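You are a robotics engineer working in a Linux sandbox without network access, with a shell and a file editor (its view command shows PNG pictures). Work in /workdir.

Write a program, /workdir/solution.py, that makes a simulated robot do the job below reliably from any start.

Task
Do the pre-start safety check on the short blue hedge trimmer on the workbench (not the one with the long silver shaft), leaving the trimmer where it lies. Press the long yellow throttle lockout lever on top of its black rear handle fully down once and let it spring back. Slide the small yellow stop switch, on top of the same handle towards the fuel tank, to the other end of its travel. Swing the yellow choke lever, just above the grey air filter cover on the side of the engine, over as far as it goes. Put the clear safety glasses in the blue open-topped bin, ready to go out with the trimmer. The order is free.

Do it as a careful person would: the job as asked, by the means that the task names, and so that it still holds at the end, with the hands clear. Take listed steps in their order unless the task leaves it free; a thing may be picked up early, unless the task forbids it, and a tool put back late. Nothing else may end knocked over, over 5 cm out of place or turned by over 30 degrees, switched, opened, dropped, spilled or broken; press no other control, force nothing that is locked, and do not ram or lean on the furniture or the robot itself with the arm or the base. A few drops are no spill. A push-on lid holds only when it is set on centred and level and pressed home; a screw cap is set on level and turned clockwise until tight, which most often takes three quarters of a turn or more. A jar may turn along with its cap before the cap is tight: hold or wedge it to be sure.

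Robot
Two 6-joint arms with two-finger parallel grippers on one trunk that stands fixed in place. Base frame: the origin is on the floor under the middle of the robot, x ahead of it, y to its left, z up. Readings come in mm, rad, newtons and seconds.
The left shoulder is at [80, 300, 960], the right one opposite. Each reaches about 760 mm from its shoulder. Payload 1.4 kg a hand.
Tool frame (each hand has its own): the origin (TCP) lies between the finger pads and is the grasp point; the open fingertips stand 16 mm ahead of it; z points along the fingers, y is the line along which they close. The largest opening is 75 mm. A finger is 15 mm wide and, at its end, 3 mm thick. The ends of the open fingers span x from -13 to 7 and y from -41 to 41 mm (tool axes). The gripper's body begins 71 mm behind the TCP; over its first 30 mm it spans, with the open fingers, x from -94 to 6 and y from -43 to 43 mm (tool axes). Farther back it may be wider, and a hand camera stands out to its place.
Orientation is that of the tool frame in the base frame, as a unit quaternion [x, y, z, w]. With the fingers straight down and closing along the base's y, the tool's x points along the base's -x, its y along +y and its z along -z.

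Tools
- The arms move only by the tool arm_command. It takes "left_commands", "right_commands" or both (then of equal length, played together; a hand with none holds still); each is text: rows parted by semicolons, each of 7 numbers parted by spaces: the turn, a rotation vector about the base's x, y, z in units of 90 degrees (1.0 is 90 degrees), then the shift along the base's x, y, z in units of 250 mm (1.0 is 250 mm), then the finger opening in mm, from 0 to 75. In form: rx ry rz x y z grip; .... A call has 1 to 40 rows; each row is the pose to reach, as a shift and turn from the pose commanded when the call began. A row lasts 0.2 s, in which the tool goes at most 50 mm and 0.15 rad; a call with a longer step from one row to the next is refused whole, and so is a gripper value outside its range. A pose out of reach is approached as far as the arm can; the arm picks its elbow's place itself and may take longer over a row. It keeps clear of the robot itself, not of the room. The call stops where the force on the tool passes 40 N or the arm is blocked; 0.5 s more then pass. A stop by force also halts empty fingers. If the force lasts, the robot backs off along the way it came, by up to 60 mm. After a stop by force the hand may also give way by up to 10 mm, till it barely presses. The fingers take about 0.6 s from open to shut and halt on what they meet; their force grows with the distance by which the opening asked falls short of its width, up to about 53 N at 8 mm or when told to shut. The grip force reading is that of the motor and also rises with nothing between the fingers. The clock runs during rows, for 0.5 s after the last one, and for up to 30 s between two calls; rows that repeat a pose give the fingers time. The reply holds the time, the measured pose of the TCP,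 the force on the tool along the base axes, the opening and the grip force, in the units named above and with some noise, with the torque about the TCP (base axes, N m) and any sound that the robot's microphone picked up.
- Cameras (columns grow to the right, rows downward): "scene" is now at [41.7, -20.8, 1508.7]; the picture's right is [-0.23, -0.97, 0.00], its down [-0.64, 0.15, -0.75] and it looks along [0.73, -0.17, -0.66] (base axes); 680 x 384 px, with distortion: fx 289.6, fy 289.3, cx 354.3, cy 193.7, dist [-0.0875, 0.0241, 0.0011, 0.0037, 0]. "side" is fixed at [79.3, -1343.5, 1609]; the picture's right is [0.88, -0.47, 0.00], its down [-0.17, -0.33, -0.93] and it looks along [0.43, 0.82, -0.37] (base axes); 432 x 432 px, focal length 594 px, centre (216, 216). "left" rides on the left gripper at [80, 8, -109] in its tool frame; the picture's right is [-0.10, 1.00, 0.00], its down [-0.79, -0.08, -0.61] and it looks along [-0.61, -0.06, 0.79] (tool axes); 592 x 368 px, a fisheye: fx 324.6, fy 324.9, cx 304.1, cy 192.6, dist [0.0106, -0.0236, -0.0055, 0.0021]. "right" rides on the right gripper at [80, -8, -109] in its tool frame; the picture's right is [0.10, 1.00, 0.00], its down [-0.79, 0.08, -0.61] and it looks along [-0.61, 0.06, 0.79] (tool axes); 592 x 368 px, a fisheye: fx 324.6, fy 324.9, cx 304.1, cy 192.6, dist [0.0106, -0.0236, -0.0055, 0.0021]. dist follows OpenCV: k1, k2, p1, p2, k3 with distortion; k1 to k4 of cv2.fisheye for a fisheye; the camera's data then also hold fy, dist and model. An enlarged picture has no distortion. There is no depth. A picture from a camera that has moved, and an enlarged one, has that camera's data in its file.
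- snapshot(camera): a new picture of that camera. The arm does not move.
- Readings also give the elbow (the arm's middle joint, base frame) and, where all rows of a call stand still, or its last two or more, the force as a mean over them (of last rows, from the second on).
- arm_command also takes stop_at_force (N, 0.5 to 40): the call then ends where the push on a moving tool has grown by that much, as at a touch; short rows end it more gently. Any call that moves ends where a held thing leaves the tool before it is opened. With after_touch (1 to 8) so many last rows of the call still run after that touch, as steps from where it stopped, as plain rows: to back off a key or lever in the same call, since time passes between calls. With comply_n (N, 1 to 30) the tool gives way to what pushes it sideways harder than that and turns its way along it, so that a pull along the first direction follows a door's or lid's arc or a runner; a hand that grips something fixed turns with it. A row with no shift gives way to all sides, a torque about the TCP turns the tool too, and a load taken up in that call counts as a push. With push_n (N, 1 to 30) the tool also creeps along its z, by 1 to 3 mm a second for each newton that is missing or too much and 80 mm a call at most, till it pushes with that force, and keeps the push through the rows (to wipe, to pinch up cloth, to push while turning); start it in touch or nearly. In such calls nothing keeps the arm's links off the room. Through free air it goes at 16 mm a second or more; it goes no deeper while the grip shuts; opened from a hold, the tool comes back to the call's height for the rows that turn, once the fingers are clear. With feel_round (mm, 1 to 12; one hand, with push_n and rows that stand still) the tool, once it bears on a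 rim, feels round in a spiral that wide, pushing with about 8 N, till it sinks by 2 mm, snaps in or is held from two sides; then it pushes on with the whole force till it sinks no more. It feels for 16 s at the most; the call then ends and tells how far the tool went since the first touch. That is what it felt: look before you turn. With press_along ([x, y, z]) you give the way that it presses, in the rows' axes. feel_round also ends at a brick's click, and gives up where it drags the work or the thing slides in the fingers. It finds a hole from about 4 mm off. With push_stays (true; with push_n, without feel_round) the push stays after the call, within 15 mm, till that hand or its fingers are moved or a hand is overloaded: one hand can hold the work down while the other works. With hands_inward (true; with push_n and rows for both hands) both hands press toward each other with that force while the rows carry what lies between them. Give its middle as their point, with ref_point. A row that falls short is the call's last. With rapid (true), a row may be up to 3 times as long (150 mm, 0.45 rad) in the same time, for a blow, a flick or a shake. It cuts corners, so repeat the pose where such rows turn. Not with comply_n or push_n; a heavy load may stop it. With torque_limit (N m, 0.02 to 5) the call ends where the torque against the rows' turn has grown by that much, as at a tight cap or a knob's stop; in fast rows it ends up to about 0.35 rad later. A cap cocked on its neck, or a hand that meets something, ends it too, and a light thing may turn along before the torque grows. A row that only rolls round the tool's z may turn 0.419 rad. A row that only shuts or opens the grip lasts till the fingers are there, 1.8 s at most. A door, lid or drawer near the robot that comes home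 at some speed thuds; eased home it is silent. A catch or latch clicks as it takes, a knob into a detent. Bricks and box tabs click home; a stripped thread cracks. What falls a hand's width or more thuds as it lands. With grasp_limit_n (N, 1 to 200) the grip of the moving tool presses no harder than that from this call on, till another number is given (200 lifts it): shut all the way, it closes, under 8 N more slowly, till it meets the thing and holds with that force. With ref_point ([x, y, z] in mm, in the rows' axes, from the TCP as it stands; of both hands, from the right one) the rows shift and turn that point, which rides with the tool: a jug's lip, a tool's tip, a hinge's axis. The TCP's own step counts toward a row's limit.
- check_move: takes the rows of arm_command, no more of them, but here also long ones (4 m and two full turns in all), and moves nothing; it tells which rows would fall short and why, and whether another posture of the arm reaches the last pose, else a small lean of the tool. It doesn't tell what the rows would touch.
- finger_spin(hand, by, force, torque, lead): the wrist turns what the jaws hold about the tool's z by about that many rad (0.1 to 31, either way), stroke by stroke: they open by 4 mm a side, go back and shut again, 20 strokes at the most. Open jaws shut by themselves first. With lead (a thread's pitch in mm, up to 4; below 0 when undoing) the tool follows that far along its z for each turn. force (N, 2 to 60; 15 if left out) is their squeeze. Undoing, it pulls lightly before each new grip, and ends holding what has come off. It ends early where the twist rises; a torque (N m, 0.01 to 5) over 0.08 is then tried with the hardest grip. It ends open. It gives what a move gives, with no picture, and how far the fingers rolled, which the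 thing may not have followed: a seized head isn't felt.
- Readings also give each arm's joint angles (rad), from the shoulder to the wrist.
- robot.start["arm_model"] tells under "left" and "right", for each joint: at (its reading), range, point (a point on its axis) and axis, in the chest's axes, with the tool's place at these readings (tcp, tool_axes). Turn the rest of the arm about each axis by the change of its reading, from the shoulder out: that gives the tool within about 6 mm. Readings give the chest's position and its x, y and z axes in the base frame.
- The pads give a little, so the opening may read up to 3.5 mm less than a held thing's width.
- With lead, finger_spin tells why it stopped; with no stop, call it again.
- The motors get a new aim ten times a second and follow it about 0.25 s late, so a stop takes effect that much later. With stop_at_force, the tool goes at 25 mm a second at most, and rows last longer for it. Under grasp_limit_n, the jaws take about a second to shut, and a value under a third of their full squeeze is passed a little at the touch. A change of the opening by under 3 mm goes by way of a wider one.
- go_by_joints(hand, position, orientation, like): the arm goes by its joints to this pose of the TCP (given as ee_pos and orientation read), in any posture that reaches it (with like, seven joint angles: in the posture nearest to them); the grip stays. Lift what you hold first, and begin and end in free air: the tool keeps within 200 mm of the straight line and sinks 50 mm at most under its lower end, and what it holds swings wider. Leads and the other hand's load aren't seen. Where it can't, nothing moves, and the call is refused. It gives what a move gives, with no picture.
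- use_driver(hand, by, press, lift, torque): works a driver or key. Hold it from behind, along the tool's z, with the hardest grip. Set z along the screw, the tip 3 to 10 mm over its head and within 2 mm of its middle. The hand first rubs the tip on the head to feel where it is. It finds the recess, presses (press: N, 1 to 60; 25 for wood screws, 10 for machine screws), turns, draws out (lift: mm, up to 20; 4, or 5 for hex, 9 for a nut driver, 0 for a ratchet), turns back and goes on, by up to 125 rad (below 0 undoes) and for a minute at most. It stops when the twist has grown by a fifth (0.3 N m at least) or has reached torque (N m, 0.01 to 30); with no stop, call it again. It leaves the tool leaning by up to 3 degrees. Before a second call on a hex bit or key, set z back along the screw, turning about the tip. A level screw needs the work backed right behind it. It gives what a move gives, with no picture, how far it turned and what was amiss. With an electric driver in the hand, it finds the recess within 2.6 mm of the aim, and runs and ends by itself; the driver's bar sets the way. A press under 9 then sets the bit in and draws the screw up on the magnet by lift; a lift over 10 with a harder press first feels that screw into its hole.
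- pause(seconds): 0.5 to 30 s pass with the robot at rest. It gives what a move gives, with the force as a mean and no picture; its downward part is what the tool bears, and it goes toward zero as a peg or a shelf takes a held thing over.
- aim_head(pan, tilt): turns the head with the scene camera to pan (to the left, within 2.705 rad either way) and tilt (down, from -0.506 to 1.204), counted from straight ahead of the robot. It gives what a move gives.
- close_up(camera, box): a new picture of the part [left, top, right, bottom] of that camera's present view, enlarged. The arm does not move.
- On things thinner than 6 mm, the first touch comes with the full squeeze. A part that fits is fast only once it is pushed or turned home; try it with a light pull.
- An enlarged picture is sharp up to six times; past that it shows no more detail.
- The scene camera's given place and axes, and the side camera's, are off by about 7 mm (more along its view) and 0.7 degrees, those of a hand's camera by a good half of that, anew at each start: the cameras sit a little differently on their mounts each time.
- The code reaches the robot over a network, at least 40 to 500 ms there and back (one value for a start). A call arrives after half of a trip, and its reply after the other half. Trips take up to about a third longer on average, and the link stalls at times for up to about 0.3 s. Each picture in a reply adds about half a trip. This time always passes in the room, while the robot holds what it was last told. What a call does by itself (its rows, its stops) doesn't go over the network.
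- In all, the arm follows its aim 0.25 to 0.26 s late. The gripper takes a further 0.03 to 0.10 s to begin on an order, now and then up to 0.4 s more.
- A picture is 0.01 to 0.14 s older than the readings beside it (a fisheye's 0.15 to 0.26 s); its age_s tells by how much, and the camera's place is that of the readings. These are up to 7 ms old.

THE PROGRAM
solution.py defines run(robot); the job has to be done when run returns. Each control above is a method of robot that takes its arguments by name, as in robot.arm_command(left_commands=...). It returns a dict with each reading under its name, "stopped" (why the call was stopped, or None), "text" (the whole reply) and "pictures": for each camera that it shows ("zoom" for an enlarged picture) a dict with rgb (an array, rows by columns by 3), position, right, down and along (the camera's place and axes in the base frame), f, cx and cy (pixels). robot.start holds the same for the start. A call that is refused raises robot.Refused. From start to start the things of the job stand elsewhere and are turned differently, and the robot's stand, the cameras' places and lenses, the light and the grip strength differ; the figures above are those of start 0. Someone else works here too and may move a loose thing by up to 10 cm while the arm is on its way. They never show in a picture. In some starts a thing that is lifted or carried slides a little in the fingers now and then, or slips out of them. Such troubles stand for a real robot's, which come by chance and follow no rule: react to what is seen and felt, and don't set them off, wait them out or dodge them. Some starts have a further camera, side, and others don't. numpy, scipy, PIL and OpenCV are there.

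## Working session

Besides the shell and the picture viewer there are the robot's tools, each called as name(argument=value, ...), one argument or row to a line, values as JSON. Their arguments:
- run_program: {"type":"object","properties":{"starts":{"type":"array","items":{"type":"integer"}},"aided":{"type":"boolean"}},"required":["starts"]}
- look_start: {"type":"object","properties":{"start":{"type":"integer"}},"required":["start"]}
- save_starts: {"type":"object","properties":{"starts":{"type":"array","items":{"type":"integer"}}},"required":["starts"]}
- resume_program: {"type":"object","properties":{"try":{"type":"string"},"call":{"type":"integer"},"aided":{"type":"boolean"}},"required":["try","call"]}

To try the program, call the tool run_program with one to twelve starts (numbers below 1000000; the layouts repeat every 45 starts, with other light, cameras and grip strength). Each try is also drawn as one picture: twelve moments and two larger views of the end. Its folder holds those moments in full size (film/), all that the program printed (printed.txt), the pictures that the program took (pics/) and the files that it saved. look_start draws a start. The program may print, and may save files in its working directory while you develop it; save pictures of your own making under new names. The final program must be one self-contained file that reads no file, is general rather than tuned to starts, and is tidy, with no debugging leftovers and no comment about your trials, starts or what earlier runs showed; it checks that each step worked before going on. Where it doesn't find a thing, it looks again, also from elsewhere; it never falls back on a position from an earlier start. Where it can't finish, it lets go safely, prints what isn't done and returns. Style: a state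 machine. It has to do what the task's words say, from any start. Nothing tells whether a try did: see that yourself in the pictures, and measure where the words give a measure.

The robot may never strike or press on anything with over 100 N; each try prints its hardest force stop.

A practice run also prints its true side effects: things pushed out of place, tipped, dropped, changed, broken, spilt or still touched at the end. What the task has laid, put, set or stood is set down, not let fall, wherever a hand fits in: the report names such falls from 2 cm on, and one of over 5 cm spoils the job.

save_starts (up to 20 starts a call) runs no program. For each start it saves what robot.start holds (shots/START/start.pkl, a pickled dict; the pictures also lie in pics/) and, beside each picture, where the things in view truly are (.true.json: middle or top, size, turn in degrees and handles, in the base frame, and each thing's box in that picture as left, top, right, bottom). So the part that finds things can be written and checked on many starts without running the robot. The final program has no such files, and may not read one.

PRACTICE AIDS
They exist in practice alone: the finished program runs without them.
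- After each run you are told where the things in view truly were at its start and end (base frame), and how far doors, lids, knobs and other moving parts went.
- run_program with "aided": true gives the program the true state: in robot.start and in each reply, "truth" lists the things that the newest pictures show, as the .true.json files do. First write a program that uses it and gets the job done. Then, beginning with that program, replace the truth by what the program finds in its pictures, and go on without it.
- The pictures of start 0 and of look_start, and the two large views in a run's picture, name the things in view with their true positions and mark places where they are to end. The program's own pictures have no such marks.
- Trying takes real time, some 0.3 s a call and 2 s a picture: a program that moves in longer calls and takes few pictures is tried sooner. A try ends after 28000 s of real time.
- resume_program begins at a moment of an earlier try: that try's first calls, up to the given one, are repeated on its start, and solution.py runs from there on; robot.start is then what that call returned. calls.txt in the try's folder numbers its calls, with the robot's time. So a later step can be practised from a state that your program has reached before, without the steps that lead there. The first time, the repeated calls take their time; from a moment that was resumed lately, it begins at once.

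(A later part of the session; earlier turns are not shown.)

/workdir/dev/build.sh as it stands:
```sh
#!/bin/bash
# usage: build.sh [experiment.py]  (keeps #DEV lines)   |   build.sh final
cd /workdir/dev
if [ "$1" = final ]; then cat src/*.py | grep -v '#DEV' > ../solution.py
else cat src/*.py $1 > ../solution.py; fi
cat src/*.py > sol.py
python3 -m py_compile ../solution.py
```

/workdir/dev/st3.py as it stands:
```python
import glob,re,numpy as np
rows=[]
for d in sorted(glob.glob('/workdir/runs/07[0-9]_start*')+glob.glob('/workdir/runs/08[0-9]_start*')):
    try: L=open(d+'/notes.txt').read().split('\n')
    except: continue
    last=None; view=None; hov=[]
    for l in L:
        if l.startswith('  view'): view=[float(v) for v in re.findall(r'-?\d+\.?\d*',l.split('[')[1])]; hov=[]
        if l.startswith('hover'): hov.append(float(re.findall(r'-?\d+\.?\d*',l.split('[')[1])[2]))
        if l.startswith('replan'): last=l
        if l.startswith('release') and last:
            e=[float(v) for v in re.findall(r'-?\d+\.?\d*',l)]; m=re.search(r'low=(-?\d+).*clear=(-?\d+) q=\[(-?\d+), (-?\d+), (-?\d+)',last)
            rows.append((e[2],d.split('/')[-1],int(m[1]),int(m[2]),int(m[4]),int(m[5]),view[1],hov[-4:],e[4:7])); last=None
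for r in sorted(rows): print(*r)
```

run_program(
  starts=[970,960,975,981,969,976,974,966,968,989,980,950],
)

```text
start 970: the program ran to its end; ended at 200 s after 122 calls; force stops 0; side effects: none; picture: runs/084_start970/film.png
truly, at the start (base frame, mm): short hedge trimmer throttle lockout lever middle [549.0, 270.0, 1046.0], turned to -0.0 degrees (shut 0.0, open 9.0); short hedge trimmer stop switch middle [549.0, 211.0, 1065.0], slid to -0.0 (shut 0.0, open 11.0); short hedge trimmer choke lever middle [487.0, -1.0, 1065.0], turned to 0.0 degrees (shut 0.0, open 45.0); safety glasses middle [420.0, -180.0, 941.0], turned -90.0 degrees; parts bin middle [617.0, -391.0, 982.0], turned 39.0 degrees; safety glasses right temple middle [444.0, -184.0, 947.0], turned to -0.0 degrees (shut 0.0, open 88.0); safety glasses left temple middle [451.0, -175.0, 947.0], turned to -0.0 degrees (shut 0.0, open 88.0); short hedge trimmer throttle trigger middle [549.0, 232.0, 1012.0], turned to -0.0 degrees (shut 0.0, open 22.0); short hedge trimmer primer bulb middle [491.0, 58.0, 995.0], slid to -0.0 (shut 0.0, open 6.0); short hedge trimmer spark plug boot middle [514.0, -70.0, 1036.0], turned to -0.0 degrees (shut 0.0, open 38.0); short hedge trimmer fuel cap middle [549.0, 130.0, 1062.0], turned -90.0 degrees; short hedge trimmer filter cover knob middle [445.0, 5.0, 1023.0], turned to 0.0 degrees (shut 0.0, open 90.0); short hedge trimmer air filter cover middle [460.0, 5.0, 1024.0], turned to 0.0 degrees (shut 0.0, open 100.0); short hedge trimmer starter handle middle [504.0, 95.0, 1123.0], slid to -0.0 (shut 0.0, open 450.0); short hedge trimmer middle [551.0, 86.0, 1024.0], turned -90.0 degrees
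truly, at the end (base frame, mm): short hedge trimmer throttle lockout lever middle [549.0, 270.0, 1046.0], turned to -0.0 degrees (shut 0.0, open 9.0); short hedge trimmer stop switch middle [549.0, 200.0, 1067.0], slid to 11.0 (shut 0.0, open 11.0); short hedge trimmer choke lever middle [479.0, 6.0, 1065.0], turned to 45.0 degrees (shut 0.0, open 45.0); safety glasses middle [616.0, -380.0, 945.0], turned -11.0 degrees; parts bin middle [617.0, -391.0, 982.0], turned 39.0 degrees
truly, parts that move: short hedge trimmer throttle lockout lever turns from 0 (shut) to 9 (open) degrees: -0 at the start, -0 to 9 on the way, -0 at the end; short hedge trimmer stop switch slides from 0 (shut) to 11 (open) mm: -0 at the start, -0 to 11 on the way, 11 at the end; short hedge trimmer choke lever turns from 0 (shut) to 45 (open) degrees: 0 at the start, 0 to 45 on the way, 45 at the end; safety glasses right temple turns from 0 (shut) to 88 (open) degrees: -0 at the start, -0 to 0.1 on the way, -0 at the end; safety glasses left temple turns from 0 (shut) to 88 (open) degrees: -0 at the start, -0 to -0 on the way, 0 at the end; short hedge trimmer throttle trigger turns from 0 (shut) to 22 (open) degrees: -0 at the start, -0 to -0 on the way, -0 at the end; short hedge trimmer primer bulb slides from 0 (shut) to 6 (open) mm: -0 at the start, -0 to -0 on the way, -0 at the end; short hedge trimmer spark plug boot turns from 0 (shut) to 38 (open) degrees: -0 at the start, -0 to -0 on the way, -0 at the end
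The whole job is done.

start 960: the program ran to its end; ended at 196 s after 104 calls; force stops 0; side effects: none; picture: runs/084_start960/film.png
truly, at the start (base frame, mm): short hedge trimmer throttle lockout lever middle [679.0, -438.0, 1046.0], turned to -0.0 degrees (shut 0.0, open 9.0); short hedge trimmer stop switch middle [637.0, -480.0, 1065.0], slid to -0.0 (shut 0.0, open 11.0); short hedge trimmer choke lever middle [444.0, -586.0, 1065.0], turned to 0.0 degrees (shut 0.0, open 45.0); safety glasses middle [300.0, -580.0, 941.0], turned 23.0 degrees; parts bin middle [167.0, -877.0, 982.0], turned 112.0 degrees; safety glasses left temple middle [284.0, -553.0, 947.0], turned to -0.0 degrees (shut 0.0, open 88.0); safety glasses right temple middle [295.0, -556.0, 947.0], turned to -0.0 degrees (shut 0.0, open 88.0); short hedge trimmer filter cover knob middle [418.0, -552.0, 1023.0], turned to 0.0 degrees (shut 0.0, open 90.0); short hedge trimmer air filter cover middle [429.0, -563.0, 1024.0], turned to 0.0 degrees (shut 0.0, open 100.0); short hedge trimmer primer bulb middle [488.0, -547.0, 995.0], slid to -0.0 (shut 0.0, open 6.0); short hedge trimmer middle [550.0, -570.0, 1024.0], turned -135.0 degrees; short hedge trimmer starter handle middle [524.0, -531.0, 1123.0], slid to -0.0 (shut 0.0, open 450.0); short hedge trimmer spark plug boot middle [414.0, -654.0, 1036.0], turned to -0.0 degrees (shut 0.0, open 38.0); short hedge trimmer throttle trigger middle [652.0, -465.0, 1012.0], turned to -0.0 degrees (shut 0.0, open 22.0); short hedge trimmer fuel cap middle [580.0, -537.0, 1062.0], turned -135.0 degrees
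truly, at the end (base frame, mm): short hedge trimmer throttle lockout lever middle [679.0, -438.0, 1046.0], turned to -0.0 degrees (shut 0.0, open 9.0); short hedge trimmer stop switch middle [629.0, -488.0, 1067.0], slid to 11.0 (shut 0.0, open 11.0); short hedge trimmer choke lever middle [443.0, -575.0, 1065.0], turned to 45.0 degrees (shut 0.0, open 45.0); safety glasses middle [193.0, -868.0, 964.0], turned 124.0 degrees; parts bin middle [167.0, -877.0, 982.0], turned 112.0 degrees; short hedge trimmer filter cover knob middle [418.0, -552.0, 1023.0], turned to 0.0 degrees (shut 0.0, open 90.0); short hedge trimmer air filter cover middle [429.0, -563.0, 1024.0], turned to 0.0 degrees (shut 0.0, open 100.0); short hedge trimmer starter handle middle [524.0, -531.0, 1123.0], slid to -0.0 (shut 0.0, open 450.0); short hedge trimmer primer bulb middle [488.0, -547.0, 995.0], slid to -0.0 (shut 0.0, open 6.0)
truly, parts that move: short hedge trimmer throttle lockout lever turns from 0 (shut) to 9 (open) degrees: -0 at the start, -0 to 8.9 on the way, -0 at the end; short hedge trimmer stop switch slides from 0 (shut) to 11 (open) mm: -0 at the start, -0 to 11 on the way, 11 at the end; short hedge trimmer choke lever turns from 0 (shut) to 45 (open) degrees: 0 at the start, 0 to 45 on the way, 45 at the end; safety glasses left temple turns from 0 (shut) to 88 (open) degrees: -0 at the start, -0 to 0.5 on the way, 0 at the end; safety glasses right temple turns from 0 (shut) to 88 (open) degrees: -0 at the start, -0 to 1.2 on the way, 0.4 at the end; short hedge trimmer filter cover knob turns from 0 (shut) to 90 (open) degrees: 0 at the start, 0 to 0 on the way, 0 at the end; short hedge trimmer air filter cover turns from 0 (shut) to 100 (open) degrees: 0 at the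 start, 0 to 0 on the way, 0 at the end; short hedge trimmer primer bulb slides from 0 (shut) to 6 (open) mm: -0 at the start, -0 to -0 on the way, -0 at the end
The whole job is done.

start 975: the program ran to its end; ended at 366 s after 155 calls; force stops 0; side effects: none; picture: runs/084_start975/film.png
truly, at the start (base frame, mm): short hedge trimmer throttle lockout lever middle [690.0, 381.0, 1046.0], turned to -0.0 degrees (shut 0.0, open 9.0); short hedge trimmer stop switch middle [690.0, 322.0, 1065.0], slid to -0.0 (shut 0.0, open 11.0); short hedge trimmer choke lever middle [628.0, 110.0, 1065.0], turned to 0.0 degrees (shut 0.0, open 45.0); safety glasses middle [513.0, -75.0, 941.0], turned 61.0 degrees; parts bin middle [703.0, -361.0, 982.0], turned -156.0 degrees; safety glasses left temple middle [484.0, -64.0, 947.0], turned to -0.0 degrees (shut 0.0, open 88.0); safety glasses right temple middle [494.0, -59.0, 947.0], turned to 0.0 degrees (shut 0.0, open 88.0); short hedge trimmer primer bulb middle [632.0, 169.0, 995.0], slid to -0.0 (shut 0.0, open 6.0); short hedge trimmer filter cover knob middle [586.0, 116.0, 1023.0], turned to 0.0 degrees (shut 0.0, open 90.0); short hedge trimmer air filter cover middle [601.0, 116.0, 1024.0], turned to 0.0 degrees (shut 0.0, open 100.0); short hedge trimmer throttle trigger middle [690.0, 343.0, 1012.0], turned to -0.0 degrees (shut 0.0, open 22.0); short hedge trimmer fuel cap middle [690.0, 241.0, 1062.0], turned -90.0 degrees; short hedge trimmer starter handle middle [645.0, 206.0, 1123.0], slid to -0.0 (shut 0.0, open 450.0); short hedge trimmer middle [692.0, 197.0, 1024.0], turned -90.0 degrees; short hedge trimmer spark plug boot middle [655.0, 41.0, 1036.0], turned to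 -0.0 degrees (shut 0.0, open 38.0)
truly, at the end (base frame, mm): short hedge trimmer throttle lockout lever middle [690.0, 381.0, 1046.0], turned to -0.0 degrees (shut 0.0, open 9.0); short hedge trimmer stop switch middle [690.0, 311.0, 1067.0], slid to 11.0 (shut 0.0, open 11.0); short hedge trimmer choke lever middle [620.0, 117.0, 1065.0], turned to 45.0 degrees (shut 0.0, open 45.0); safety glasses middle [699.0, -312.0, 945.0], turned 152.0 degrees; parts bin middle [703.0, -361.0, 982.0], turned -156.0 degrees
truly, parts that move: short hedge trimmer throttle lockout lever turns from 0 (shut) to 9 (open) degrees: -0 at the start, -0 to 9 on the way, -0 at the end; short hedge trimmer stop switch slides from 0 (shut) to 11 (open) mm: -0 at the start, -0 to 11 on the way, 11 at the end; short hedge trimmer choke lever turns from 0 (shut) to 45 (open) degrees: 0 at the start, 0 to 45 on the way, 45 at the end; safety glasses left temple turns from 0 (shut) to 88 (open) degrees: -0 at the start, -0 to 2.2 on the way, 0.7 at the end; safety glasses right temple turns from 0 (shut) to 88 (open) degrees: 0 at the start, 0 to 0.2 on the way, -0 at the end; short hedge trimmer primer bulb slides from 0 (shut) to 6 (open) mm: -0 at the start, -0 to -0 on the way, -0 at the end; short hedge trimmer filter cover knob turns from 0 (shut) to 90 (open) degrees: 0 at the start, 0 to 0 on the way, 0 at the end; short hedge trimmer air filter cover turns from 0 (shut) to 100 (open) degrees: 0 at the start, 0 to 0.5 on the way, 0.5 at the end
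Trouble: the glasses could not be recognised from the hand.
The whole job is done.

start 981: the program ran to its end; ended at 276 s after 145 calls; force stops 0; side effects: none; picture: runs/084_start981/film.png
truly, at the start (base frame, mm): short hedge trimmer throttle lockout lever middle [740.0, 338.0, 1046.0], turned to -0.0 degrees (shut 0.0, open 9.0); short hedge trimmer stop switch middle [740.0, 279.0, 1065.0], slid to -0.0 (shut 0.0, open 11.0); short hedge trimmer choke lever middle [678.0, 67.0, 1065.0], turned to 0.0 degrees (shut 0.0, open 45.0); safety glasses middle [549.0, 10.0, 941.0], turned 103.0 degrees; parts bin middle [751.0, -378.0, 982.0], turned -146.0 degrees; safety glasses right temple middle [525.0, 9.0, 947.0], turned to -0.0 degrees (shut 0.0, open 88.0); safety glasses left temple middle [520.0, -1.0, 947.0], turned to 0.0 degrees (shut 0.0, open 88.0); short hedge trimmer primer bulb middle [682.0, 126.0, 995.0], slid to -0.0 (shut 0.0, open 6.0); short hedge trimmer filter cover knob middle [636.0, 73.0, 1023.0], turned to 0.0 degrees (shut 0.0, open 90.0); short hedge trimmer throttle trigger middle [740.0, 300.0, 1012.0], turned to -0.0 degrees (shut 0.0, open 22.0); short hedge trimmer air filter cover middle [651.0, 73.0, 1024.0], turned to 0.0 degrees (shut 0.0, open 100.0); short hedge trimmer fuel cap middle [740.0, 198.0, 1062.0], turned -90.0 degrees; short hedge trimmer starter handle middle [695.0, 163.0, 1123.0], slid to -0.0 (shut 0.0, open 450.0); short hedge trimmer middle [742.0, 154.0, 1024.0], turned -90.0 degrees
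truly, at the end (base frame, mm): short hedge trimmer throttle lockout lever middle [740.0, 338.0, 1046.0], turned to -0.0 degrees (shut 0.0, open 9.0); short hedge trimmer stop switch middle [740.0, 268.0, 1067.0], slid to 11.0 (shut 0.0, open 11.0); short hedge trimmer choke lever middle [670.0, 74.0, 1065.0], turned to 45.0 degrees (shut 0.0, open 45.0); safety glasses middle [749.0, -376.0, 945.0], turned 157.0 degrees; parts bin middle [751.0, -378.0, 982.0], turned -146.0 degrees
truly, parts that move: short hedge trimmer throttle lockout lever turns from 0 (shut) to 9 (open) degrees: -0 at the start, -0 to 9 on the way, -0 at the end; short hedge trimmer stop switch slides from 0 (shut) to 11 (open) mm: -0 at the start, -0 to 11 on the way, 11 at the end; short hedge trimmer choke lever turns from 0 (shut) to 45 (open) degrees: 0 at the start, 0 to 45 on the way, 45 at the end; safety glasses right temple turns from 0 (shut) to 88 (open) degrees: -0 at the start, -0 to 1.2 on the way, -0 at the end; safety glasses left temple turns from 0 (shut) to 88 (open) degrees: 0 at the start, 0 to 3.6 on the way, 2.1 at the end; short hedge trimmer primer bulb slides from 0 (shut) to 6 (open) mm: -0 at the start, -0 to -0 on the way, -0 at the end; short hedge trimmer filter cover knob turns from 0 (shut) to 90 (open) degrees: 0 at the start, 0 to 0 on the way, 0 at the end; short hedge trimmer throttle trigger turns from 0 (shut) to 22 (open) degrees: -0 at the start, -0 to -0 on the way, -0 at the end
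The whole job is done.

start 969: the program ran to its end; ended at 214 s after 136 calls; force stops 0; side effects: none; picture: runs/084_start969/film.png
truly, at the start (base frame, mm): short hedge trimmer throttle lockout lever middle [690.0, 263.0, 1046.0], turned to -0.0 degrees (shut 0.0, open 9.0); short hedge trimmer stop switch middle [690.0, 204.0, 1065.0], slid to -0.0 (shut 0.0, open 11.0); short hedge trimmer choke lever middle [628.0, -8.0, 1065.0], turned to 0.0 degrees (shut 0.0, open 45.0); safety glasses middle [494.0, -108.0, 941.0], turned -97.0 degrees; parts bin middle [714.0, -461.0, 982.0], turned -15.0 degrees; safety glasses right temple middle [517.0, -115.0, 947.0], turned to -0.0 degrees (shut 0.0, open 88.0); safety glasses left temple middle [525.0, -107.0, 947.0], turned to -0.0 degrees (shut 0.0, open 88.0); short hedge trimmer throttle trigger middle [690.0, 225.0, 1012.0], turned to -0.0 degrees (shut 0.0, open 22.0); short hedge trimmer primer bulb middle [632.0, 51.0, 995.0], slid to -0.0 (shut 0.0, open 6.0); short hedge trimmer spark plug boot middle [655.0, -77.0, 1036.0], turned to -0.0 degrees (shut 0.0, open 38.0); short hedge trimmer filter cover knob middle [586.0, -2.0, 1023.0], turned to 0.0 degrees (shut 0.0, open 90.0); short hedge trimmer fuel cap middle [690.0, 123.0, 1062.0], turned -90.0 degrees; short hedge trimmer air filter cover middle [601.0, -2.0, 1024.0], turned to 0.0 degrees (shut 0.0, open 100.0); short hedge trimmer starter handle middle [645.0, 88.0, 1123.0], slid to -0.0 (shut 0.0, open 450.0); short hedge trimmer middle [692.0, 79.0, 1024.0], turned -90.0 degrees
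truly, at the end (base frame, mm): short hedge trimmer throttle lockout lever middle [690.0, 263.0, 1046.0], turned to -0.0 degrees (shut 0.0, open 9.0); short hedge trimmer stop switch middle [690.0, 193.0, 1067.0], slid to 11.0 (shut 0.0, open 11.0); short hedge trimmer choke lever middle [620.0, -1.0, 1065.0], turned to 45.0 degrees (shut 0.0, open 45.0); safety glasses middle [700.0, -470.0, 944.0], turned -68.0 degrees; parts bin middle [682.0, -464.0, 982.0], turned -13.0 degrees
truly, parts that move: short hedge trimmer throttle lockout lever turns from 0 (shut) to 9 (open) degrees: -0 at the start, -0 to 9 on the way, -0 at the end; short hedge trimmer stop switch slides from 0 (shut) to 11 (open) mm: -0 at the start, -0 to 11 on the way, 11 at the end; short hedge trimmer choke lever turns from 0 (shut) to 45 (open) degrees: 0 at the start, 0 to 45 on the way, 45 at the end; safety glasses right temple turns from 0 (shut) to 88 (open) degrees: -0 at the start, -0 to 0.6 on the way, -0 at the end; safety glasses left temple turns from 0 (shut) to 88 (open) degrees: -0 at the start, -0 to 0.2 on the way, -0 at the end; short hedge trimmer throttle trigger turns from 0 (shut) to 22 (open) degrees: -0 at the start, -0 to -0 on the way, -0 at the end; short hedge trimmer primer bulb slides from 0 (shut) to 6 (open) mm: -0 at the start, -0 to -0 on the way, -0 at the end; short hedge trimmer spark plug boot turns from 0 (shut) to 38 (open) degrees: -0 at the start, -0 to -0 on the way, -0 at the end
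The whole job is done.

start 976: the program ran to its end; ended at 257 s after 128 calls; force stops 0; side effects: none; picture: runs/084_start976/film.png
truly, at the start (base frame, mm): short hedge trimmer throttle lockout lever middle [740.0, 143.0, 1046.0], turned to -0.0 degrees (shut 0.0, open 9.0); short hedge trimmer stop switch middle [740.0, 84.0, 1065.0], slid to -0.0 (shut 0.0, open 11.0); short hedge trimmer choke lever middle [678.0, -128.0, 1065.0], turned to 0.0 degrees (shut 0.0, open 45.0); safety glasses middle [557.0, -389.0, 941.0], turned -103.0 degrees; parts bin middle [734.0, -474.0, 982.0], turned -173.0 degrees; safety glasses right temple middle [579.0, -399.0, 947.0], turned to -0.0 degrees (shut 0.0, open 88.0); safety glasses left temple middle [588.0, -392.0, 947.0], turned to -0.0 degrees (shut 0.0, open 88.0); short hedge trimmer filter cover knob middle [636.0, -122.0, 1023.0], turned to 0.0 degrees (shut 0.0, open 90.0); short hedge trimmer air filter cover middle [651.0, -122.0, 1024.0], turned to 0.0 degrees (shut 0.0, open 100.0); short hedge trimmer spark plug boot middle [705.0, -197.0, 1036.0], turned to -0.0 degrees (shut 0.0, open 38.0); short hedge trimmer primer bulb middle [682.0, -69.0, 995.0], slid to -0.0 (shut 0.0, open 6.0); short hedge trimmer throttle trigger middle [740.0, 105.0, 1012.0], turned to -0.0 degrees (shut 0.0, open 22.0); short hedge trimmer middle [742.0, -41.0, 1024.0], turned -90.0 degrees
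truly, at the end (base frame, mm): short hedge trimmer throttle lockout lever middle [740.0, 143.0, 1046.0], turned to -0.0 degrees (shut 0.0, open 9.0); short hedge trimmer stop switch middle [740.0, 73.0, 1067.0], slid to 11.0 (shut 0.0, open 11.0); short hedge trimmer choke lever middle [670.0, -121.0, 1065.0], turned to 45.0 degrees (shut 0.0, open 45.0); safety glasses middle [734.0, -480.0, 944.0], turned -55.0 degrees; parts bin middle [735.0, -474.0, 982.0], turned -174.0 degrees
truly, parts that move: short hedge trimmer throttle lockout lever turns from 0 (shut) to 9 (open) degrees: -0 at the start, -0 to 9 on the way, -0 at the end; short hedge trimmer stop switch slides from 0 (shut) to 11 (open) mm: -0 at the start, -0 to 11 on the way, 11 at the end; short hedge trimmer choke lever turns from 0 (shut) to 45 (open) degrees: 0 at the start, 0 to 45 on the way, 45 at the end; safety glasses right temple turns from 0 (shut) to 88 (open) degrees: -0 at the start, -0 to 0.8 on the way, -0 at the end; safety glasses left temple turns from 0 (shut) to 88 (open) degrees: -0 at the start, -0 to 0.6 on the way, -0 at the end; short hedge trimmer filter cover knob turns from 0 (shut) to 90 (open) degrees: 0 at the start, 0 to 0 on the way, 0 at the end; short hedge trimmer air filter cover turns from 0 (shut) to 100 (open) degrees: 0 at the start, 0 to 0.5 on the way, 0.5 at the end; short hedge trimmer spark plug boot turns from 0 (shut) to 38 (open) degrees: -0 at the start, -0 to -0 on the way, -0 at the end
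The whole job is done.

start 974: the program ran to its end; ended at 223 s after 122 calls; force stops 0; side effects: none; picture: runs/084_start974/film.png
truly, at the start (base frame, mm): short hedge trimmer throttle lockout lever middle [640.0, 357.0, 1046.0], turned to -0.0 degrees (shut 0.0, open 9.0); short hedge trimmer stop switch middle [640.0, 298.0, 1065.0], slid to -0.0 (shut 0.0, open 11.0); short hedge trimmer choke lever middle [578.0, 86.0, 1065.0], turned to 0.0 degrees (shut 0.0, open 45.0); safety glasses middle [486.0, -69.0, 941.0], turned -96.0 degrees; parts bin middle [609.0, -337.0, 982.0], turned 46.0 degrees; safety glasses right temple middle [509.0, -76.0, 947.0], turned to -0.0 degrees (shut 0.0, open 88.0); safety glasses left temple middle [517.0, -68.0, 947.0], turned to -0.0 degrees (shut 0.0, open 88.0); short hedge trimmer primer bulb middle [582.0, 145.0, 995.0], slid to -0.0 (shut 0.0, open 6.0); short hedge trimmer filter cover knob middle [536.0, 92.0, 1023.0], turned to 0.0 degrees (shut 0.0, open 90.0); short hedge trimmer air filter cover middle [551.0, 92.0, 1024.0], turned to 0.0 degrees (shut 0.0, open 100.0); short hedge trimmer throttle trigger middle [640.0, 319.0, 1012.0], turned to -0.0 degrees (shut 0.0, open 22.0); short hedge trimmer fuel cap middle [640.0, 217.0, 1062.0], turned -90.0 degrees; short hedge trimmer starter handle middle [595.0, 182.0, 1123.0], slid to -0.0 (shut 0.0, open 450.0); short hedge trimmer middle [642.0, 173.0, 1024.0], turned -90.0 degrees; short hedge trimmer spark plug boot middle [605.0, 17.0, 1036.0], turned to -0.0 degrees (shut 0.0, open 38.0)
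truly, at the end (base frame, mm): short hedge trimmer throttle lockout lever middle [640.0, 357.0, 1046.0], turned to -0.0 degrees (shut 0.0, open 9.0); short hedge trimmer stop switch middle [640.0, 287.0, 1067.0], slid to 11.0 (shut 0.0, open 11.0); short hedge trimmer choke lever middle [570.0, 93.0, 1065.0], turned to 45.0 degrees (shut 0.0, open 45.0); safety glasses middle [598.0, -326.0, 945.0], turned 128.0 degrees; parts bin middle [609.0, -337.0, 982.0], turned 46.0 degrees
truly, parts that move: short hedge trimmer throttle lockout lever turns from 0 (shut) to 9 (open) degrees: -0 at the start, -0 to 9 on the way, -0 at the end; short hedge trimmer stop switch slides from 0 (shut) to 11 (open) mm: -0 at the start, -0 to 11 on the way, 11 at the end; short hedge trimmer choke lever turns from 0 (shut) to 45 (open) degrees: 0 at the start, 0 to 45 on the way, 45 at the end; safety glasses right temple turns from 0 (shut) to 88 (open) degrees: -0 at the start, -0 to 0.2 on the way, 0 at the end; safety glasses left temple turns from 0 (shut) to 88 (open) degrees: -0 at the start, -0 to 0.2 on the way, 0.1 at the end; short hedge trimmer primer bulb slides from 0 (shut) to 6 (open) mm: -0 at the start, -0 to -0 on the way, -0 at the end; short hedge trimmer filter cover knob turns from 0 (shut) to 90 (open) degrees: 0 at the start, 0 to 0 on the way, 0 at the end; short hedge trimmer air filter cover turns from 0 (shut) to 100 (open) degrees: 0 at the start, 0 to 0 on the way, 0 at the end
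The whole job is done.

start 966: the program ran to its end; ended at 209 s after 107 calls; force stops 0; side effects: none; picture: runs/084_start966/film.png
truly, at the start (base frame, mm): short hedge trimmer throttle lockout lever middle [590.0, 177.0, 1046.0], turned to -0.0 degrees (shut 0.0, open 9.0); short hedge trimmer stop switch middle [590.0, 118.0, 1065.0], slid to -0.0 (shut 0.0, open 11.0); short hedge trimmer choke lever middle [528.0, -94.0, 1065.0], turned to 0.0 degrees (shut 0.0, open 45.0); safety glasses middle [428.0, -244.0, 941.0], turned -92.0 degrees; parts bin middle [480.0, -533.0, 982.0], turned -166.0 degrees; safety glasses right temple middle [452.0, -249.0, 947.0], turned to -0.0 degrees (shut 0.0, open 88.0); safety glasses left temple middle [459.0, -241.0, 947.0], turned to -0.0 degrees (shut 0.0, open 88.0); short hedge trimmer filter cover knob middle [486.0, -88.0, 1023.0], turned to 0.0 degrees (shut 0.0, open 90.0); short hedge trimmer air filter cover middle [501.0, -88.0, 1024.0], turned to 0.0 degrees (shut 0.0, open 100.0); short hedge trimmer spark plug boot middle [555.0, -163.0, 1036.0], turned to -0.0 degrees (shut 0.0, open 38.0); short hedge trimmer throttle trigger middle [590.0, 139.0, 1012.0], turned to -0.0 degrees (shut 0.0, open 22.0); short hedge trimmer primer bulb middle [532.0, -35.0, 995.0], slid to -0.0 (shut 0.0, open 6.0); short hedge trimmer middle [592.0, -7.0, 1024.0], turned -90.0 degrees; short hedge trimmer fuel cap middle [590.0, 37.0, 1062.0], turned -90.0 degrees
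truly, at the end (base frame, mm): short hedge trimmer throttle lockout lever middle [590.0, 177.0, 1046.0], turned to -0.0 degrees (shut 0.0, open 9.0); short hedge trimmer stop switch middle [590.0, 107.0, 1067.0], slid to 11.0 (shut 0.0, open 11.0); short hedge trimmer choke lever middle [520.0, -87.0, 1065.0], turned to 45.0 degrees (shut 0.0, open 45.0); safety glasses middle [477.0, -519.0, 945.0], turned 111.0 degrees; parts bin middle [480.0, -533.0, 982.0], turned -166.0 degrees; safety glasses left temple middle [449.0, -534.0, 951.0], turned to -0.0 degrees (shut 0.0, open 88.0); safety glasses right temple middle [453.0, -523.0, 951.0], turned to 0.0 degrees (shut 0.0, open 88.0)
truly, parts that move: short hedge trimmer throttle lockout lever turns from 0 (shut) to 9 (open) degrees: -0 at the start, -0 to 9 on the way, -0 at the end; short hedge trimmer stop switch slides from 0 (shut) to 11 (open) mm: -0 at the start, -0 to 11 on the way, 11 at the end; short hedge trimmer choke lever turns from 0 (shut) to 45 (open) degrees: 0 at the start, 0 to 45 on the way, 45 at the end; safety glasses right temple turns from 0 (shut) to 88 (open) degrees: -0 at the start, -0 to 0.2 on the way, 0 at the end; safety glasses left temple turns from 0 (shut) to 88 (open) degrees: -0 at the start, -0 to 0.2 on the way, -0 at the end; short hedge trimmer filter cover knob turns from 0 (shut) to 90 (open) degrees: 0 at the start, 0 to 0 on the way, 0 at the end; short hedge trimmer air filter cover turns from 0 (shut) to 100 (open) degrees: 0 at the start, 0 to 0 on the way, 0 at the end; short hedge trimmer spark plug boot turns from 0 (shut) to 38 (open) degrees: -0 at the start, -0 to -0 on the way, -0 at the end
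The whole job is done.

start 968: the program ran to its end; ended at 326 s after 175 calls; force stops 0; side effects: none; picture: runs/084_start968/film.png
truly, at the start (base frame, mm): short hedge trimmer throttle lockout lever middle [740.0, 298.0, 1046.0], turned to -0.0 degrees (shut 0.0, open 9.0); short hedge trimmer stop switch middle [740.0, 239.0, 1065.0], slid to -0.0 (shut 0.0, open 11.0); short hedge trimmer choke lever middle [678.0, 27.0, 1065.0], turned to 0.0 degrees (shut 0.0, open 45.0); safety glasses middle [552.0, -105.0, 941.0], turned 73.0 degrees; parts bin middle [773.0, -396.0, 982.0], turned 109.0 degrees; safety glasses left temple middle [522.0, -100.0, 947.0], turned to -0.0 degrees (shut 0.0, open 88.0); safety glasses right temple middle [531.0, -94.0, 947.0], turned to 0.0 degrees (shut 0.0, open 88.0); short hedge trimmer throttle trigger middle [740.0, 260.0, 1012.0], turned to -0.0 degrees (shut 0.0, open 22.0); short hedge trimmer primer bulb middle [682.0, 86.0, 995.0], slid to -0.0 (shut 0.0, open 6.0); short hedge trimmer filter cover knob middle [636.0, 33.0, 1023.0], turned to 0.0 degrees (shut 0.0, open 90.0); short hedge trimmer air filter cover middle [651.0, 33.0, 1024.0], turned to 0.0 degrees (shut 0.0, open 100.0); short hedge trimmer fuel cap middle [740.0, 158.0, 1062.0], turned -90.0 degrees; short hedge trimmer starter handle middle [695.0, 123.0, 1123.0], slid to -0.0 (shut 0.0, open 450.0); short hedge trimmer spark plug boot middle [705.0, -42.0, 1036.0], turned to -0.0 degrees (shut 0.0, open 38.0); short hedge trimmer middle [742.0, 114.0, 1024.0], turned -90.0 degrees
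truly, at the end (base frame, mm): short hedge trimmer throttle lockout lever middle [740.0, 298.0, 1046.0], turned to -0.0 degrees (shut 0.0, open 9.0); short hedge trimmer stop switch middle [740.0, 228.0, 1067.0], slid to 11.0 (shut 0.0, open 11.0); short hedge trimmer choke lever middle [670.0, 34.0, 1065.0], turned to 45.0 degrees (shut 0.0, open 45.0); safety glasses middle [756.0, -364.0, 945.0], turned -170.0 degrees; parts bin middle [741.0, -393.0, 982.0], turned 109.0 degrees
truly, parts that move: short hedge trimmer throttle lockout lever turns from 0 (shut) to 9 (open) degrees: -0 at the start, -0 to 9 on the way, -0 at the end; short hedge trimmer stop switch slides from 0 (shut) to 11 (open) mm: -0 at the start, -0 to 11 on the way, 11 at the end; short hedge trimmer choke lever turns from 0 (shut) to 45 (open) degrees: 0 at the start, 0 to 45 on the way, 45 at the end; safety glasses left temple turns from 0 (shut) to 88 (open) degrees: -0 at the start, -0 to 1.8 on the way, 0.3 at the end; safety glasses right temple turns from 0 (shut) to 88 (open) degrees: 0 at the start, 0 to 0.5 on the way, -0 at the end; short hedge trimmer throttle trigger turns from 0 (shut) to 22 (open) degrees: -0 at the start, -0 to -0 on the way, -0 at the end; short hedge trimmer primer bulb slides from 0 (shut) to 6 (open) mm: -0 at the start, -0 to -0 on the way, -0 at the end; short hedge trimmer filter cover knob turns from 0 (shut) to 90 (open) degrees: 0 at the start, 0 to 0 on the way, 0 at the end
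The whole job is done.

start 989: the program ran to its end; ended at 432 s after 217 calls; force stops 0; side effects: none; picture: runs/084_start989/film.png
truly, at the start (base frame, mm): short hedge trimmer throttle lockout lever middle [733.0, 320.0, 1046.0], turned to -0.0 degrees (shut 0.0, open 9.0); short hedge trimmer stop switch middle [733.0, 261.0, 1065.0], slid to -0.0 (shut 0.0, open 11.0); short hedge trimmer choke lever middle [671.0, 49.0, 1065.0], turned to 0.0 degrees (shut 0.0, open 45.0); safety glasses middle [711.0, -202.0, 941.0], turned -169.0 degrees; parts bin middle [716.0, -388.0, 982.0], turned 6.0 degrees; safety glasses right temple middle [712.0, -226.0, 947.0], turned to -0.0 degrees (shut 0.0, open 88.0); safety glasses left temple middle [722.0, -231.0, 947.0], turned to -0.0 degrees (shut 0.0, open 88.0); short hedge trimmer primer bulb middle [675.0, 108.0, 995.0], slid to -0.0 (shut 0.0, open 6.0); short hedge trimmer throttle trigger middle [733.0, 282.0, 1012.0], turned to -0.0 degrees (shut 0.0, open 22.0); short hedge trimmer filter cover knob middle [629.0, 55.0, 1023.0], turned to 0.0 degrees (shut 0.0, open 90.0); short hedge trimmer air filter cover middle [644.0, 55.0, 1024.0], turned to 0.0 degrees (shut 0.0, open 100.0); short hedge trimmer fuel cap middle [733.0, 180.0, 1062.0], turned -90.0 degrees; short hedge trimmer starter handle middle [688.0, 145.0, 1123.0], slid to -0.0 (shut 0.0, open 450.0); short hedge trimmer middle [735.0, 136.0, 1024.0], turned -90.0 degrees; short hedge trimmer spark plug boot middle [698.0, -20.0, 1036.0], turned to -0.0 degrees (shut 0.0, open 38.0)
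truly, at the end (base frame, mm): short hedge trimmer throttle lockout lever middle [733.0, 320.0, 1046.0], turned to -0.0 degrees (shut 0.0, open 9.0); short hedge trimmer stop switch middle [733.0, 250.0, 1067.0], slid to 11.0 (shut 0.0, open 11.0); short hedge trimmer choke lever middle [663.0, 56.0, 1065.0], turned to 45.0 degrees (shut 0.0, open 45.0); safety glasses middle [709.0, -439.0, 945.0], turned 148.0 degrees; parts bin middle [687.0, -401.0, 982.0], turned 8.0 degrees
truly, parts that move: short hedge trimmer throttle lockout lever turns from 0 (shut) to 9 (open) degrees: -0 at the start, -0 to 9 on the way, -0 at the end; short hedge trimmer stop switch slides from 0 (shut) to 11 (open) mm: -0 at the start, -0 to 11 on the way, 11 at the end; short hedge trimmer choke lever turns from 0 (shut) to 45 (open) degrees: 0 at the start, 0 to 45 on the way, 45 at the end; safety glasses right temple turns from 0 (shut) to 88 (open) degrees: -0 at the start, -0 to 0.9 on the way, 0.7 at the end; safety glasses left temple turns from 0 (shut) to 88 (open) degrees: -0 at the start, -0 to 2 on the way, 0.5 at the end; short hedge trimmer primer bulb slides from 0 (shut) to 6 (open) mm: -0 at the start, -0 to -0 on the way, -0 at the end; short hedge trimmer throttle trigger turns from 0 (shut) to 22 (open) degrees: -0 at the start, -0 to -0 on the way, -0 at the end; short hedge trimmer filter cover knob turns from 0 (shut) to 90 (open) degrees: 0 at the start, 0 to 0 on the way, 0 at the end
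Trouble: the glasses could not be recognised from the hand.
The whole job is done.

start 980: the program ran to its end; ended at 207 s after 118 calls; force stops 0; side effects: none; picture: runs/084_start980/film.png
truly, at the start (base frame, mm): short hedge trimmer throttle lockout lever middle [590.0, 285.0, 1046.0], turned to -0.0 degrees (shut 0.0, open 9.0); short hedge trimmer stop switch middle [590.0, 226.0, 1065.0], slid to -0.0 (shut 0.0, open 11.0); short hedge trimmer choke lever middle [528.0, 14.0, 1065.0], turned to 0.0 degrees (shut 0.0, open 45.0); safety glasses middle [426.0, -73.0, 941.0], turned -110.0 degrees; parts bin middle [587.0, -408.0, 982.0], turned 154.0 degrees; safety glasses right temple middle [447.0, -85.0, 947.0], turned to -0.0 degrees (shut 0.0, open 88.0); safety glasses left temple middle [457.0, -80.0, 947.0], turned to -0.0 degrees (shut 0.0, open 88.0); short hedge trimmer throttle trigger middle [590.0, 247.0, 1012.0], turned to -0.0 degrees (shut 0.0, open 22.0); short hedge trimmer primer bulb middle [532.0, 73.0, 995.0], slid to -0.0 (shut 0.0, open 6.0); short hedge trimmer filter cover knob middle [486.0, 20.0, 1023.0], turned to 0.0 degrees (shut 0.0, open 90.0); short hedge trimmer air filter cover middle [501.0, 20.0, 1024.0], turned to 0.0 degrees (shut 0.0, open 100.0); short hedge trimmer fuel cap middle [590.0, 145.0, 1062.0], turned -90.0 degrees; short hedge trimmer spark plug boot middle [555.0, -55.0, 1036.0], turned to -0.0 degrees (shut 0.0, open 38.0); short hedge trimmer starter handle middle [545.0, 110.0, 1123.0], slid to -0.0 (shut 0.0, open 450.0); short hedge trimmer middle [592.0, 101.0, 1024.0], turned -90.0 degrees
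truly, at the end (base frame, mm): short hedge trimmer throttle lockout lever middle [590.0, 285.0, 1046.0], turned to -0.0 degrees (shut 0.0, open 9.0); short hedge trimmer stop switch middle [590.0, 215.0, 1067.0], slid to 11.0 (shut 0.0, open 11.0); short hedge trimmer choke lever middle [520.0, 21.0, 1065.0], turned to 45.0 degrees (shut 0.0, open 45.0); safety glasses middle [598.0, -418.0, 945.0], turned 101.0 degrees; parts bin middle [587.0, -408.0, 982.0], turned 154.0 degrees
truly, parts that move: short hedge trimmer throttle lockout lever turns from 0 (shut) to 9 (open) degrees: -0 at the start, -0 to 9 on the way, -0 at the end; short hedge trimmer stop switch slides from 0 (shut) to 11 (open) mm: -0 at the start, -0 to 11 on the way, 11 at the end; short hedge trimmer choke lever turns from 0 (shut) to 45 (open) degrees: 0 at the start, 0 to 45 on the way, 45 at the end; safety glasses right temple turns from 0 (shut) to 88 (open) degrees: -0 at the start, -0 to 0.2 on the way, -0 at the end; safety glasses left temple turns from 0 (shut) to 88 (open) degrees: -0 at the start, -0 to 0.2 on the way, 0.2 at the end; short hedge trimmer throttle trigger turns from 0 (shut) to 22 (open) degrees: -0 at the start, -0 to -0 on the way, -0 at the end; short hedge trimmer primer bulb slides from 0 (shut) to 6 (open) mm: -0 at the start, -0 to -0 on the way, -0 at the end; short hedge trimmer filter cover knob turns from 0 (shut) to 90 (open) degrees: 0 at the start, 0 to 0 on the way, 0 at the end
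The whole job is done.

start 950: the program ran to its end; ended at 232 s after 114 calls; force stops 0; side effects: none; picture: runs/084_start950/film.png
truly, at the start (base frame, mm): short hedge trimmer throttle lockout lever middle [590.0, 172.0, 1046.0], turned to -0.0 degrees (shut 0.0, open 9.0); short hedge trimmer stop switch middle [590.0, 113.0, 1065.0], slid to -0.0 (shut 0.0, open 11.0); short hedge trimmer choke lever middle [528.0, -99.0, 1065.0], turned to 0.0 degrees (shut 0.0, open 45.0); safety glasses middle [410.0, -226.0, 941.0], turned -67.0 degrees; parts bin middle [545.0, -572.0, 982.0], turned -12.0 degrees; safety glasses right temple middle [433.0, -221.0, 947.0], turned to -0.0 degrees (shut 0.0, open 88.0); safety glasses left temple middle [436.0, -210.0, 947.0], turned to -0.0 degrees (shut 0.0, open 88.0); short hedge trimmer throttle trigger middle [590.0, 134.0, 1012.0], turned to -0.0 degrees (shut 0.0, open 22.0); short hedge trimmer spark plug boot middle [555.0, -168.0, 1036.0], turned to -0.0 degrees (shut 0.0, open 38.0); short hedge trimmer filter cover knob middle [486.0, -93.0, 1023.0], turned to 0.0 degrees (shut 0.0, open 90.0); short hedge trimmer air filter cover middle [501.0, -93.0, 1024.0], turned to 0.0 degrees (shut 0.0, open 100.0); short hedge trimmer primer bulb middle [532.0, -40.0, 995.0], slid to -0.0 (shut 0.0, open 6.0); short hedge trimmer fuel cap middle [590.0, 32.0, 1062.0], turned -90.0 degrees; short hedge trimmer middle [592.0, -12.0, 1024.0], turned -90.0 degrees
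truly, at the end (base frame, mm): short hedge trimmer throttle lockout lever middle [590.0, 172.0, 1046.0], turned to -0.0 degrees (shut 0.0, open 9.0); short hedge trimmer stop switch middle [590.0, 102.0, 1067.0], slid to 11.0 (shut 0.0, open 11.0); short hedge trimmer choke lever middle [520.0, -92.0, 1065.0], turned to 45.0 degrees (shut 0.0, open 45.0); safety glasses middle [549.0, -611.0, 945.0], turned 121.0 degrees; parts bin middle [545.0, -572.0, 982.0], turned -12.0 degrees; safety glasses right temple middle [527.0, -620.0, 951.0], turned to -0.0 degrees (shut 0.0, open 88.0); safety glasses left temple middle [525.0, -631.0, 951.0], turned to -0.0 degrees (shut 0.0, open 88.0)
truly, parts that move: short hedge trimmer throttle lockout lever turns from 0 (shut) to 9 (open) degrees: -0 at the start, -0 to 9 on the way, -0 at the end; short hedge trimmer stop switch slides from 0 (shut) to 11 (open) mm: -0 at the start, -0 to 11 on the way, 11 at the end; short hedge trimmer choke lever turns from 0 (shut) to 45 (open) degrees: 0 at the start, 0 to 45 on the way, 45 at the end; safety glasses right temple turns from 0 (shut) to 88 (open) degrees: -0 at the start, -0 to -0 on the way, -0 at the end; safety glasses left temple turns from 0 (shut) to 88 (open) degrees: -0 at the start, -0 to 0.1 on the way, -0 at the end; short hedge trimmer throttle trigger turns from 0 (shut) to 22 (open) degrees: -0 at the start, -0 to -0 on the way, -0 at the end; short hedge trimmer spark plug boot turns from 0 (shut) to 38 (open) degrees: -0 at the start, -0 to -0 on the way, -0 at the end; short hedge trimmer filter cover knob turns from 0 (shut) to 90 (open) degrees: 0 at the start, 0 to 0 on the way, 0 at the end
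The whole job is done.
```

```bash
cd /workdir/dev; rm -rf src_084; cp -r src src_084; python3 st3.py | grep 084_ | cut -c1-120; cd ../runs; for s in 084_start975 084_start989 084_start960; do echo "== $s"; sed '/TASK lever/q' $s/notes.txt | grep -v "bring\|travel\| t [0-9]\|switch\|choke\|  load\|^shift\|^hover\|^edge\|^pinch"  | grep -B4 -A5 "TROUBLE" | cut -c1-150 | head -24; done
```

```text
-15.2 084_start969 -12 2 55 36 11.0 [-1.0, 4.0, -1.0, 0.0] [-14.2, 2.7, -3.7]
-14.7 084_start970 -12 7 50 39 3.0 [2.0, -6.0, 0.0, -0.0] [3.7, -1.3, 4.1]
-12.9 084_start950 -12 7 40 73 11.0 [-1.0, 1.0, -3.0, 2.0] [-7.5, 3.6, 3.1]
-12.9 084_start968 -12 1 56 37 35.0 [-1.0, 4.0, 1.0, -1.0] [-16.3, 1.9, -2.3]
-12.8 084_start981 -12 14 57 40 33.0 [-5.0, 2.0, -3.0, -2.0] [-14.3, -1.5, 0.0]
-12.5 084_start960 -12 1 50 38 16.0 [2.0, -1.0, -0.0, 5.0] [-1.2, 10.5, -0.4]
-7.7 084_start976 -5 2 61 30 26.0 [1.0, 2.0, -4.0, 1.0] [-9.0, 1.7, -1.4]
-6.3 084_start966 2 13 39 58 20.0 [-3.0, 3.0, 1.0, -1.0] [-3.8, 1.3, 0.3]
-5.9 084_start980 1 5 48 38 11.0 [1.0, 2.0, -1.0, 2.0] [-1.3, 0.7, -0.7]
-5.4 084_start974 2 3 48 40 19.0 [-2.0, -1.0, 2.0, 5.0] [-14.8, -0.1, -4.7]
-4.5 084_start975 1 11 58 38 27.0 [-3.0, 3.0, 0.0, -1.0] [0.6, 0.5, 2.2]
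0.5 084_start989 4 1 64 31 30.0 [6.0, -3.0, -2.0, 5.0] [10.7, -1.2, 1.5]
== 084_start975
stage right [ 520. -311.  945.] [ 5. 26. 82. 56. 39. 64.]
plan 0 34 3 x=18 dip=49 fwd=17 lean=10 back=10 q=None -> fall=28 low=22 tilt=22 roll=-20 clear=1 q=[-1, 54, 38, 34, 3, -24]
 L5 g 0.89 j=43/11 tip=[14 22 82] gap=26
 L6 g 0.39 LOST j=23/3 tip=[15  2 60] gap=26
TROUBLE the glasses could not be recognised from the hand
TASK glasses 2
 L8 b 0.97/0.88 [ 727 -359  914] -155
 L9 g 0.85 rest 0 [ 546 -152  922] 40
 L10 g 0.80 up [-0.02  0.    1.  ] hid 0.0 [ 547 -153  920] 40
correct right [ 0.  -0.2  0. ] [-1.  1.  0.]
== 084_start989
direct 50 375 2000 x=45 dip=85 fwd=32 lean=0 back=0 q=None -> fall=17 low=-12 tilt=53 roll=-14 clear=3 q=[-9, 55, 38, 32, 6, -14]
plan 0 50 24 x=46 dip=85 fwd=32 lean=30 back=-24 q=None -> fall=17 low=-12 tilt=53 roll=-14 clear=3 q=[-9, 55, 38, 32, 6, -14]
 L22 g 0.95 j=8/2 tip=[ 61 -32  84] gap=26
 L23 g 0.19 LOST j=18/1 tip=[ 43 -33  37] gap=26
TROUBLE the glasses could not be recognised from the hand
TASK glasses 4
 L25 b 0.96/0.89 [ 690 -407  922] 7
 L26 g 0.81 rest 0 [ 704 -194  924] -153
 L27 g 0.80 up [-0. -0.  1.] hid 0.0 [ 703 -194  924] -154
correct right [-0.2  0.2 -0. ] [-1. -2. -1.]
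== 084_start960
```

View /workdir/runs/084_start960/film.png

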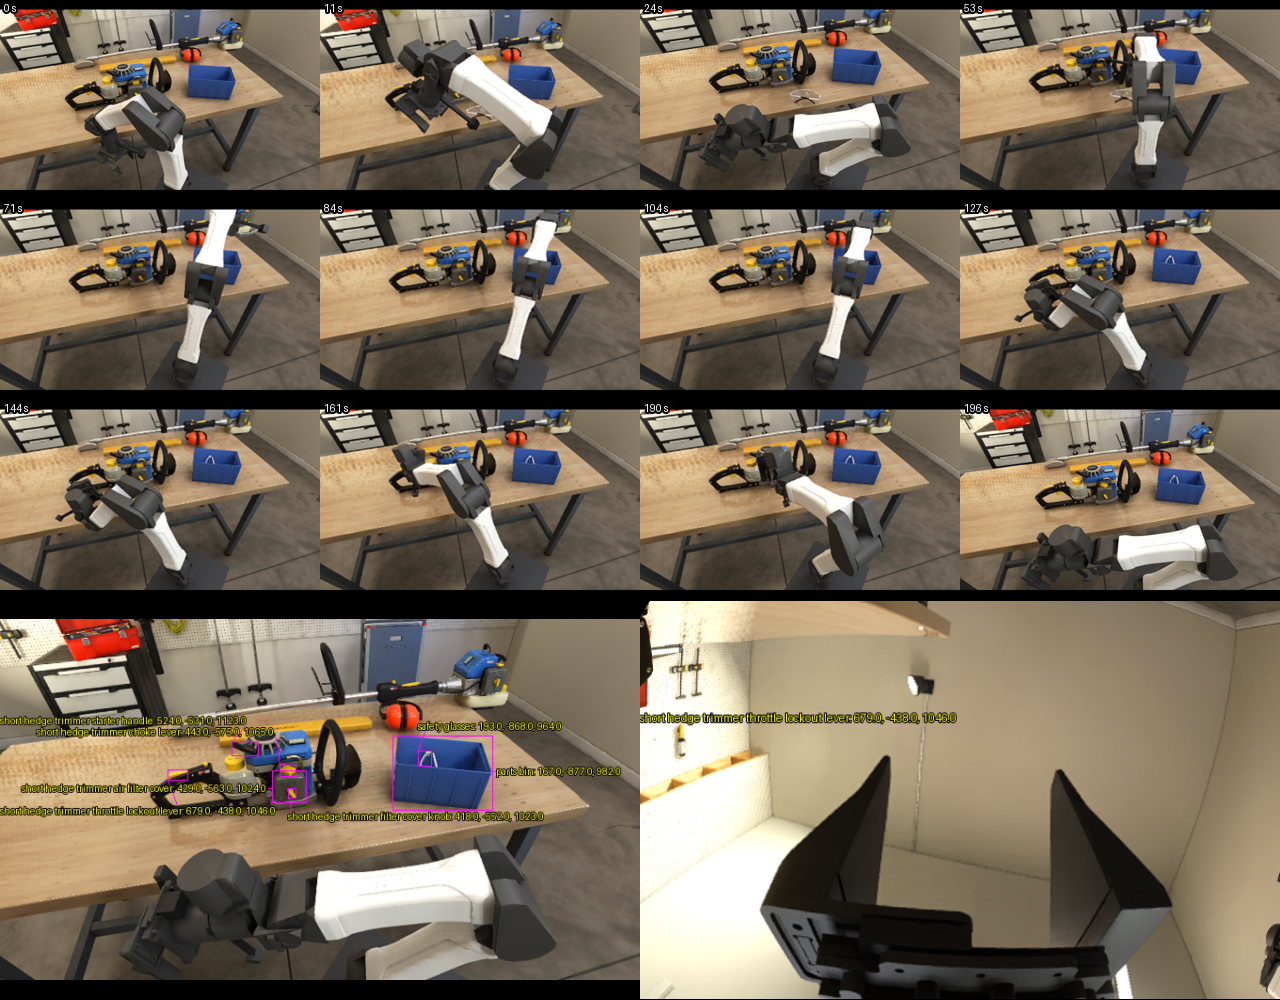

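```bash
cd /workdir/dev; ./build.sh final; python3 lint.py; cp ../solution.py final_084.py; grep -n "note(\|log(self\|#DEV\|pickle\|open(" ../solution.py | grep -v "np.log(" | head; sed -n 1,32p ../solution.py; grep -n "def way_nearer" -A24 ../solution.py
```

```text
unused def run
long lines []
2026 lines []
"""Pre-start safety check of the short hedge trimmer, and the safety glasses into the blue bin.

The head finds the things by fitting models of their shapes to its pictures; the hands then close in on them by their
own cameras. The state machine is `Job`, at the end. Lengths are in mm and angles in degrees unless said otherwise."""
import collections
import functools
import itertools

import cv2
import numpy as np
from scipy.interpolate import CubicSpline
from scipy.spatial.transform import Rotation

UP = np.array([0.0, 0.0, 1.0])
BENCH_Z = 920.0


class Trouble(Exception):
    """A step could not be carried out."""


class Slip(Trouble):
    """A move ended because what the fingers held got away."""


# ---------------------------------------------------------------- geometry

def vec(*values):
    return np.array(values, float)


def norm(v):
1296:def way_nearer(arm, others, edge, bin_pose):
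1297-    """The hand's pose astride a wall of the bin, and a shift from there that draws the bin towards the arm
1298-    without meeting the other things or the bench's edge; None if there is no such way."""
1299-    angles = span(45, 15)
1300-    shifts = turn("z", bearing(arm.base - bin_pose.p) + angles) @ [BIN_DRAW, 0, 0]
1301-    outlines = bin_pose.shifted(shifts)(BIN_EDGES[:, :3])
1302-    costs = (0.015 * angles ** 2 + shortfall(clearance(others[1:], outlines, 0), 8, 30)
1303-             + shortfall(edge.local(outlines)[..., 0].min(1), 0, 0))
1304-    shift = shifts[costs.argmin()]
1305-    top, flip, dip = grid_of(range(len(BIN_TOPS)), (0, 180), range(18, 91, 6)).T
1306-    tops = BIN_TOPS[top.astype(int)]
1307-    hands = bin_pose @ at_tip(tool_axes(tops[:, 3] + flip, dip), tops[:, :3] - 19 * UP)
1308-    way = [arm.raised(hands, height) for height in (0, 25, 50, 80)]
1309-    gaps = [clearance([*others, (bin_pose, BIN_BOXES)], *arm.spheres(pose, WALL_GAP)) for pose in way]
1310-    gaps.append(clearance(others, *arm.spheres(hands.shifted(shift), WALL_GAP)))
1311-    ease = np.min([arm.ease(pose) for pose in (*way, hands.shifted(shift))], 0)
1312-    costs = (costs.min() + shortfall(np.min(gaps, 0), 7, 20) + shortfall(ease, 4, 25)
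1313-             + 0.1 * np.abs(np.cross(hands.p - bin_pose.p, unit(shift))[:, 2]))
1314-    return (hands[costs.argmin()], shift) if costs.min() < 70 else None
1315-
1316-
1317-class Transfer:
1318-    """A plan to take the glasses to the bin, with the first of the arms.
1319-
1320-    `grip` is the hand's pose in the glasses' frame and `release` that in the bin's frame. If the lens is hemmed in,
```

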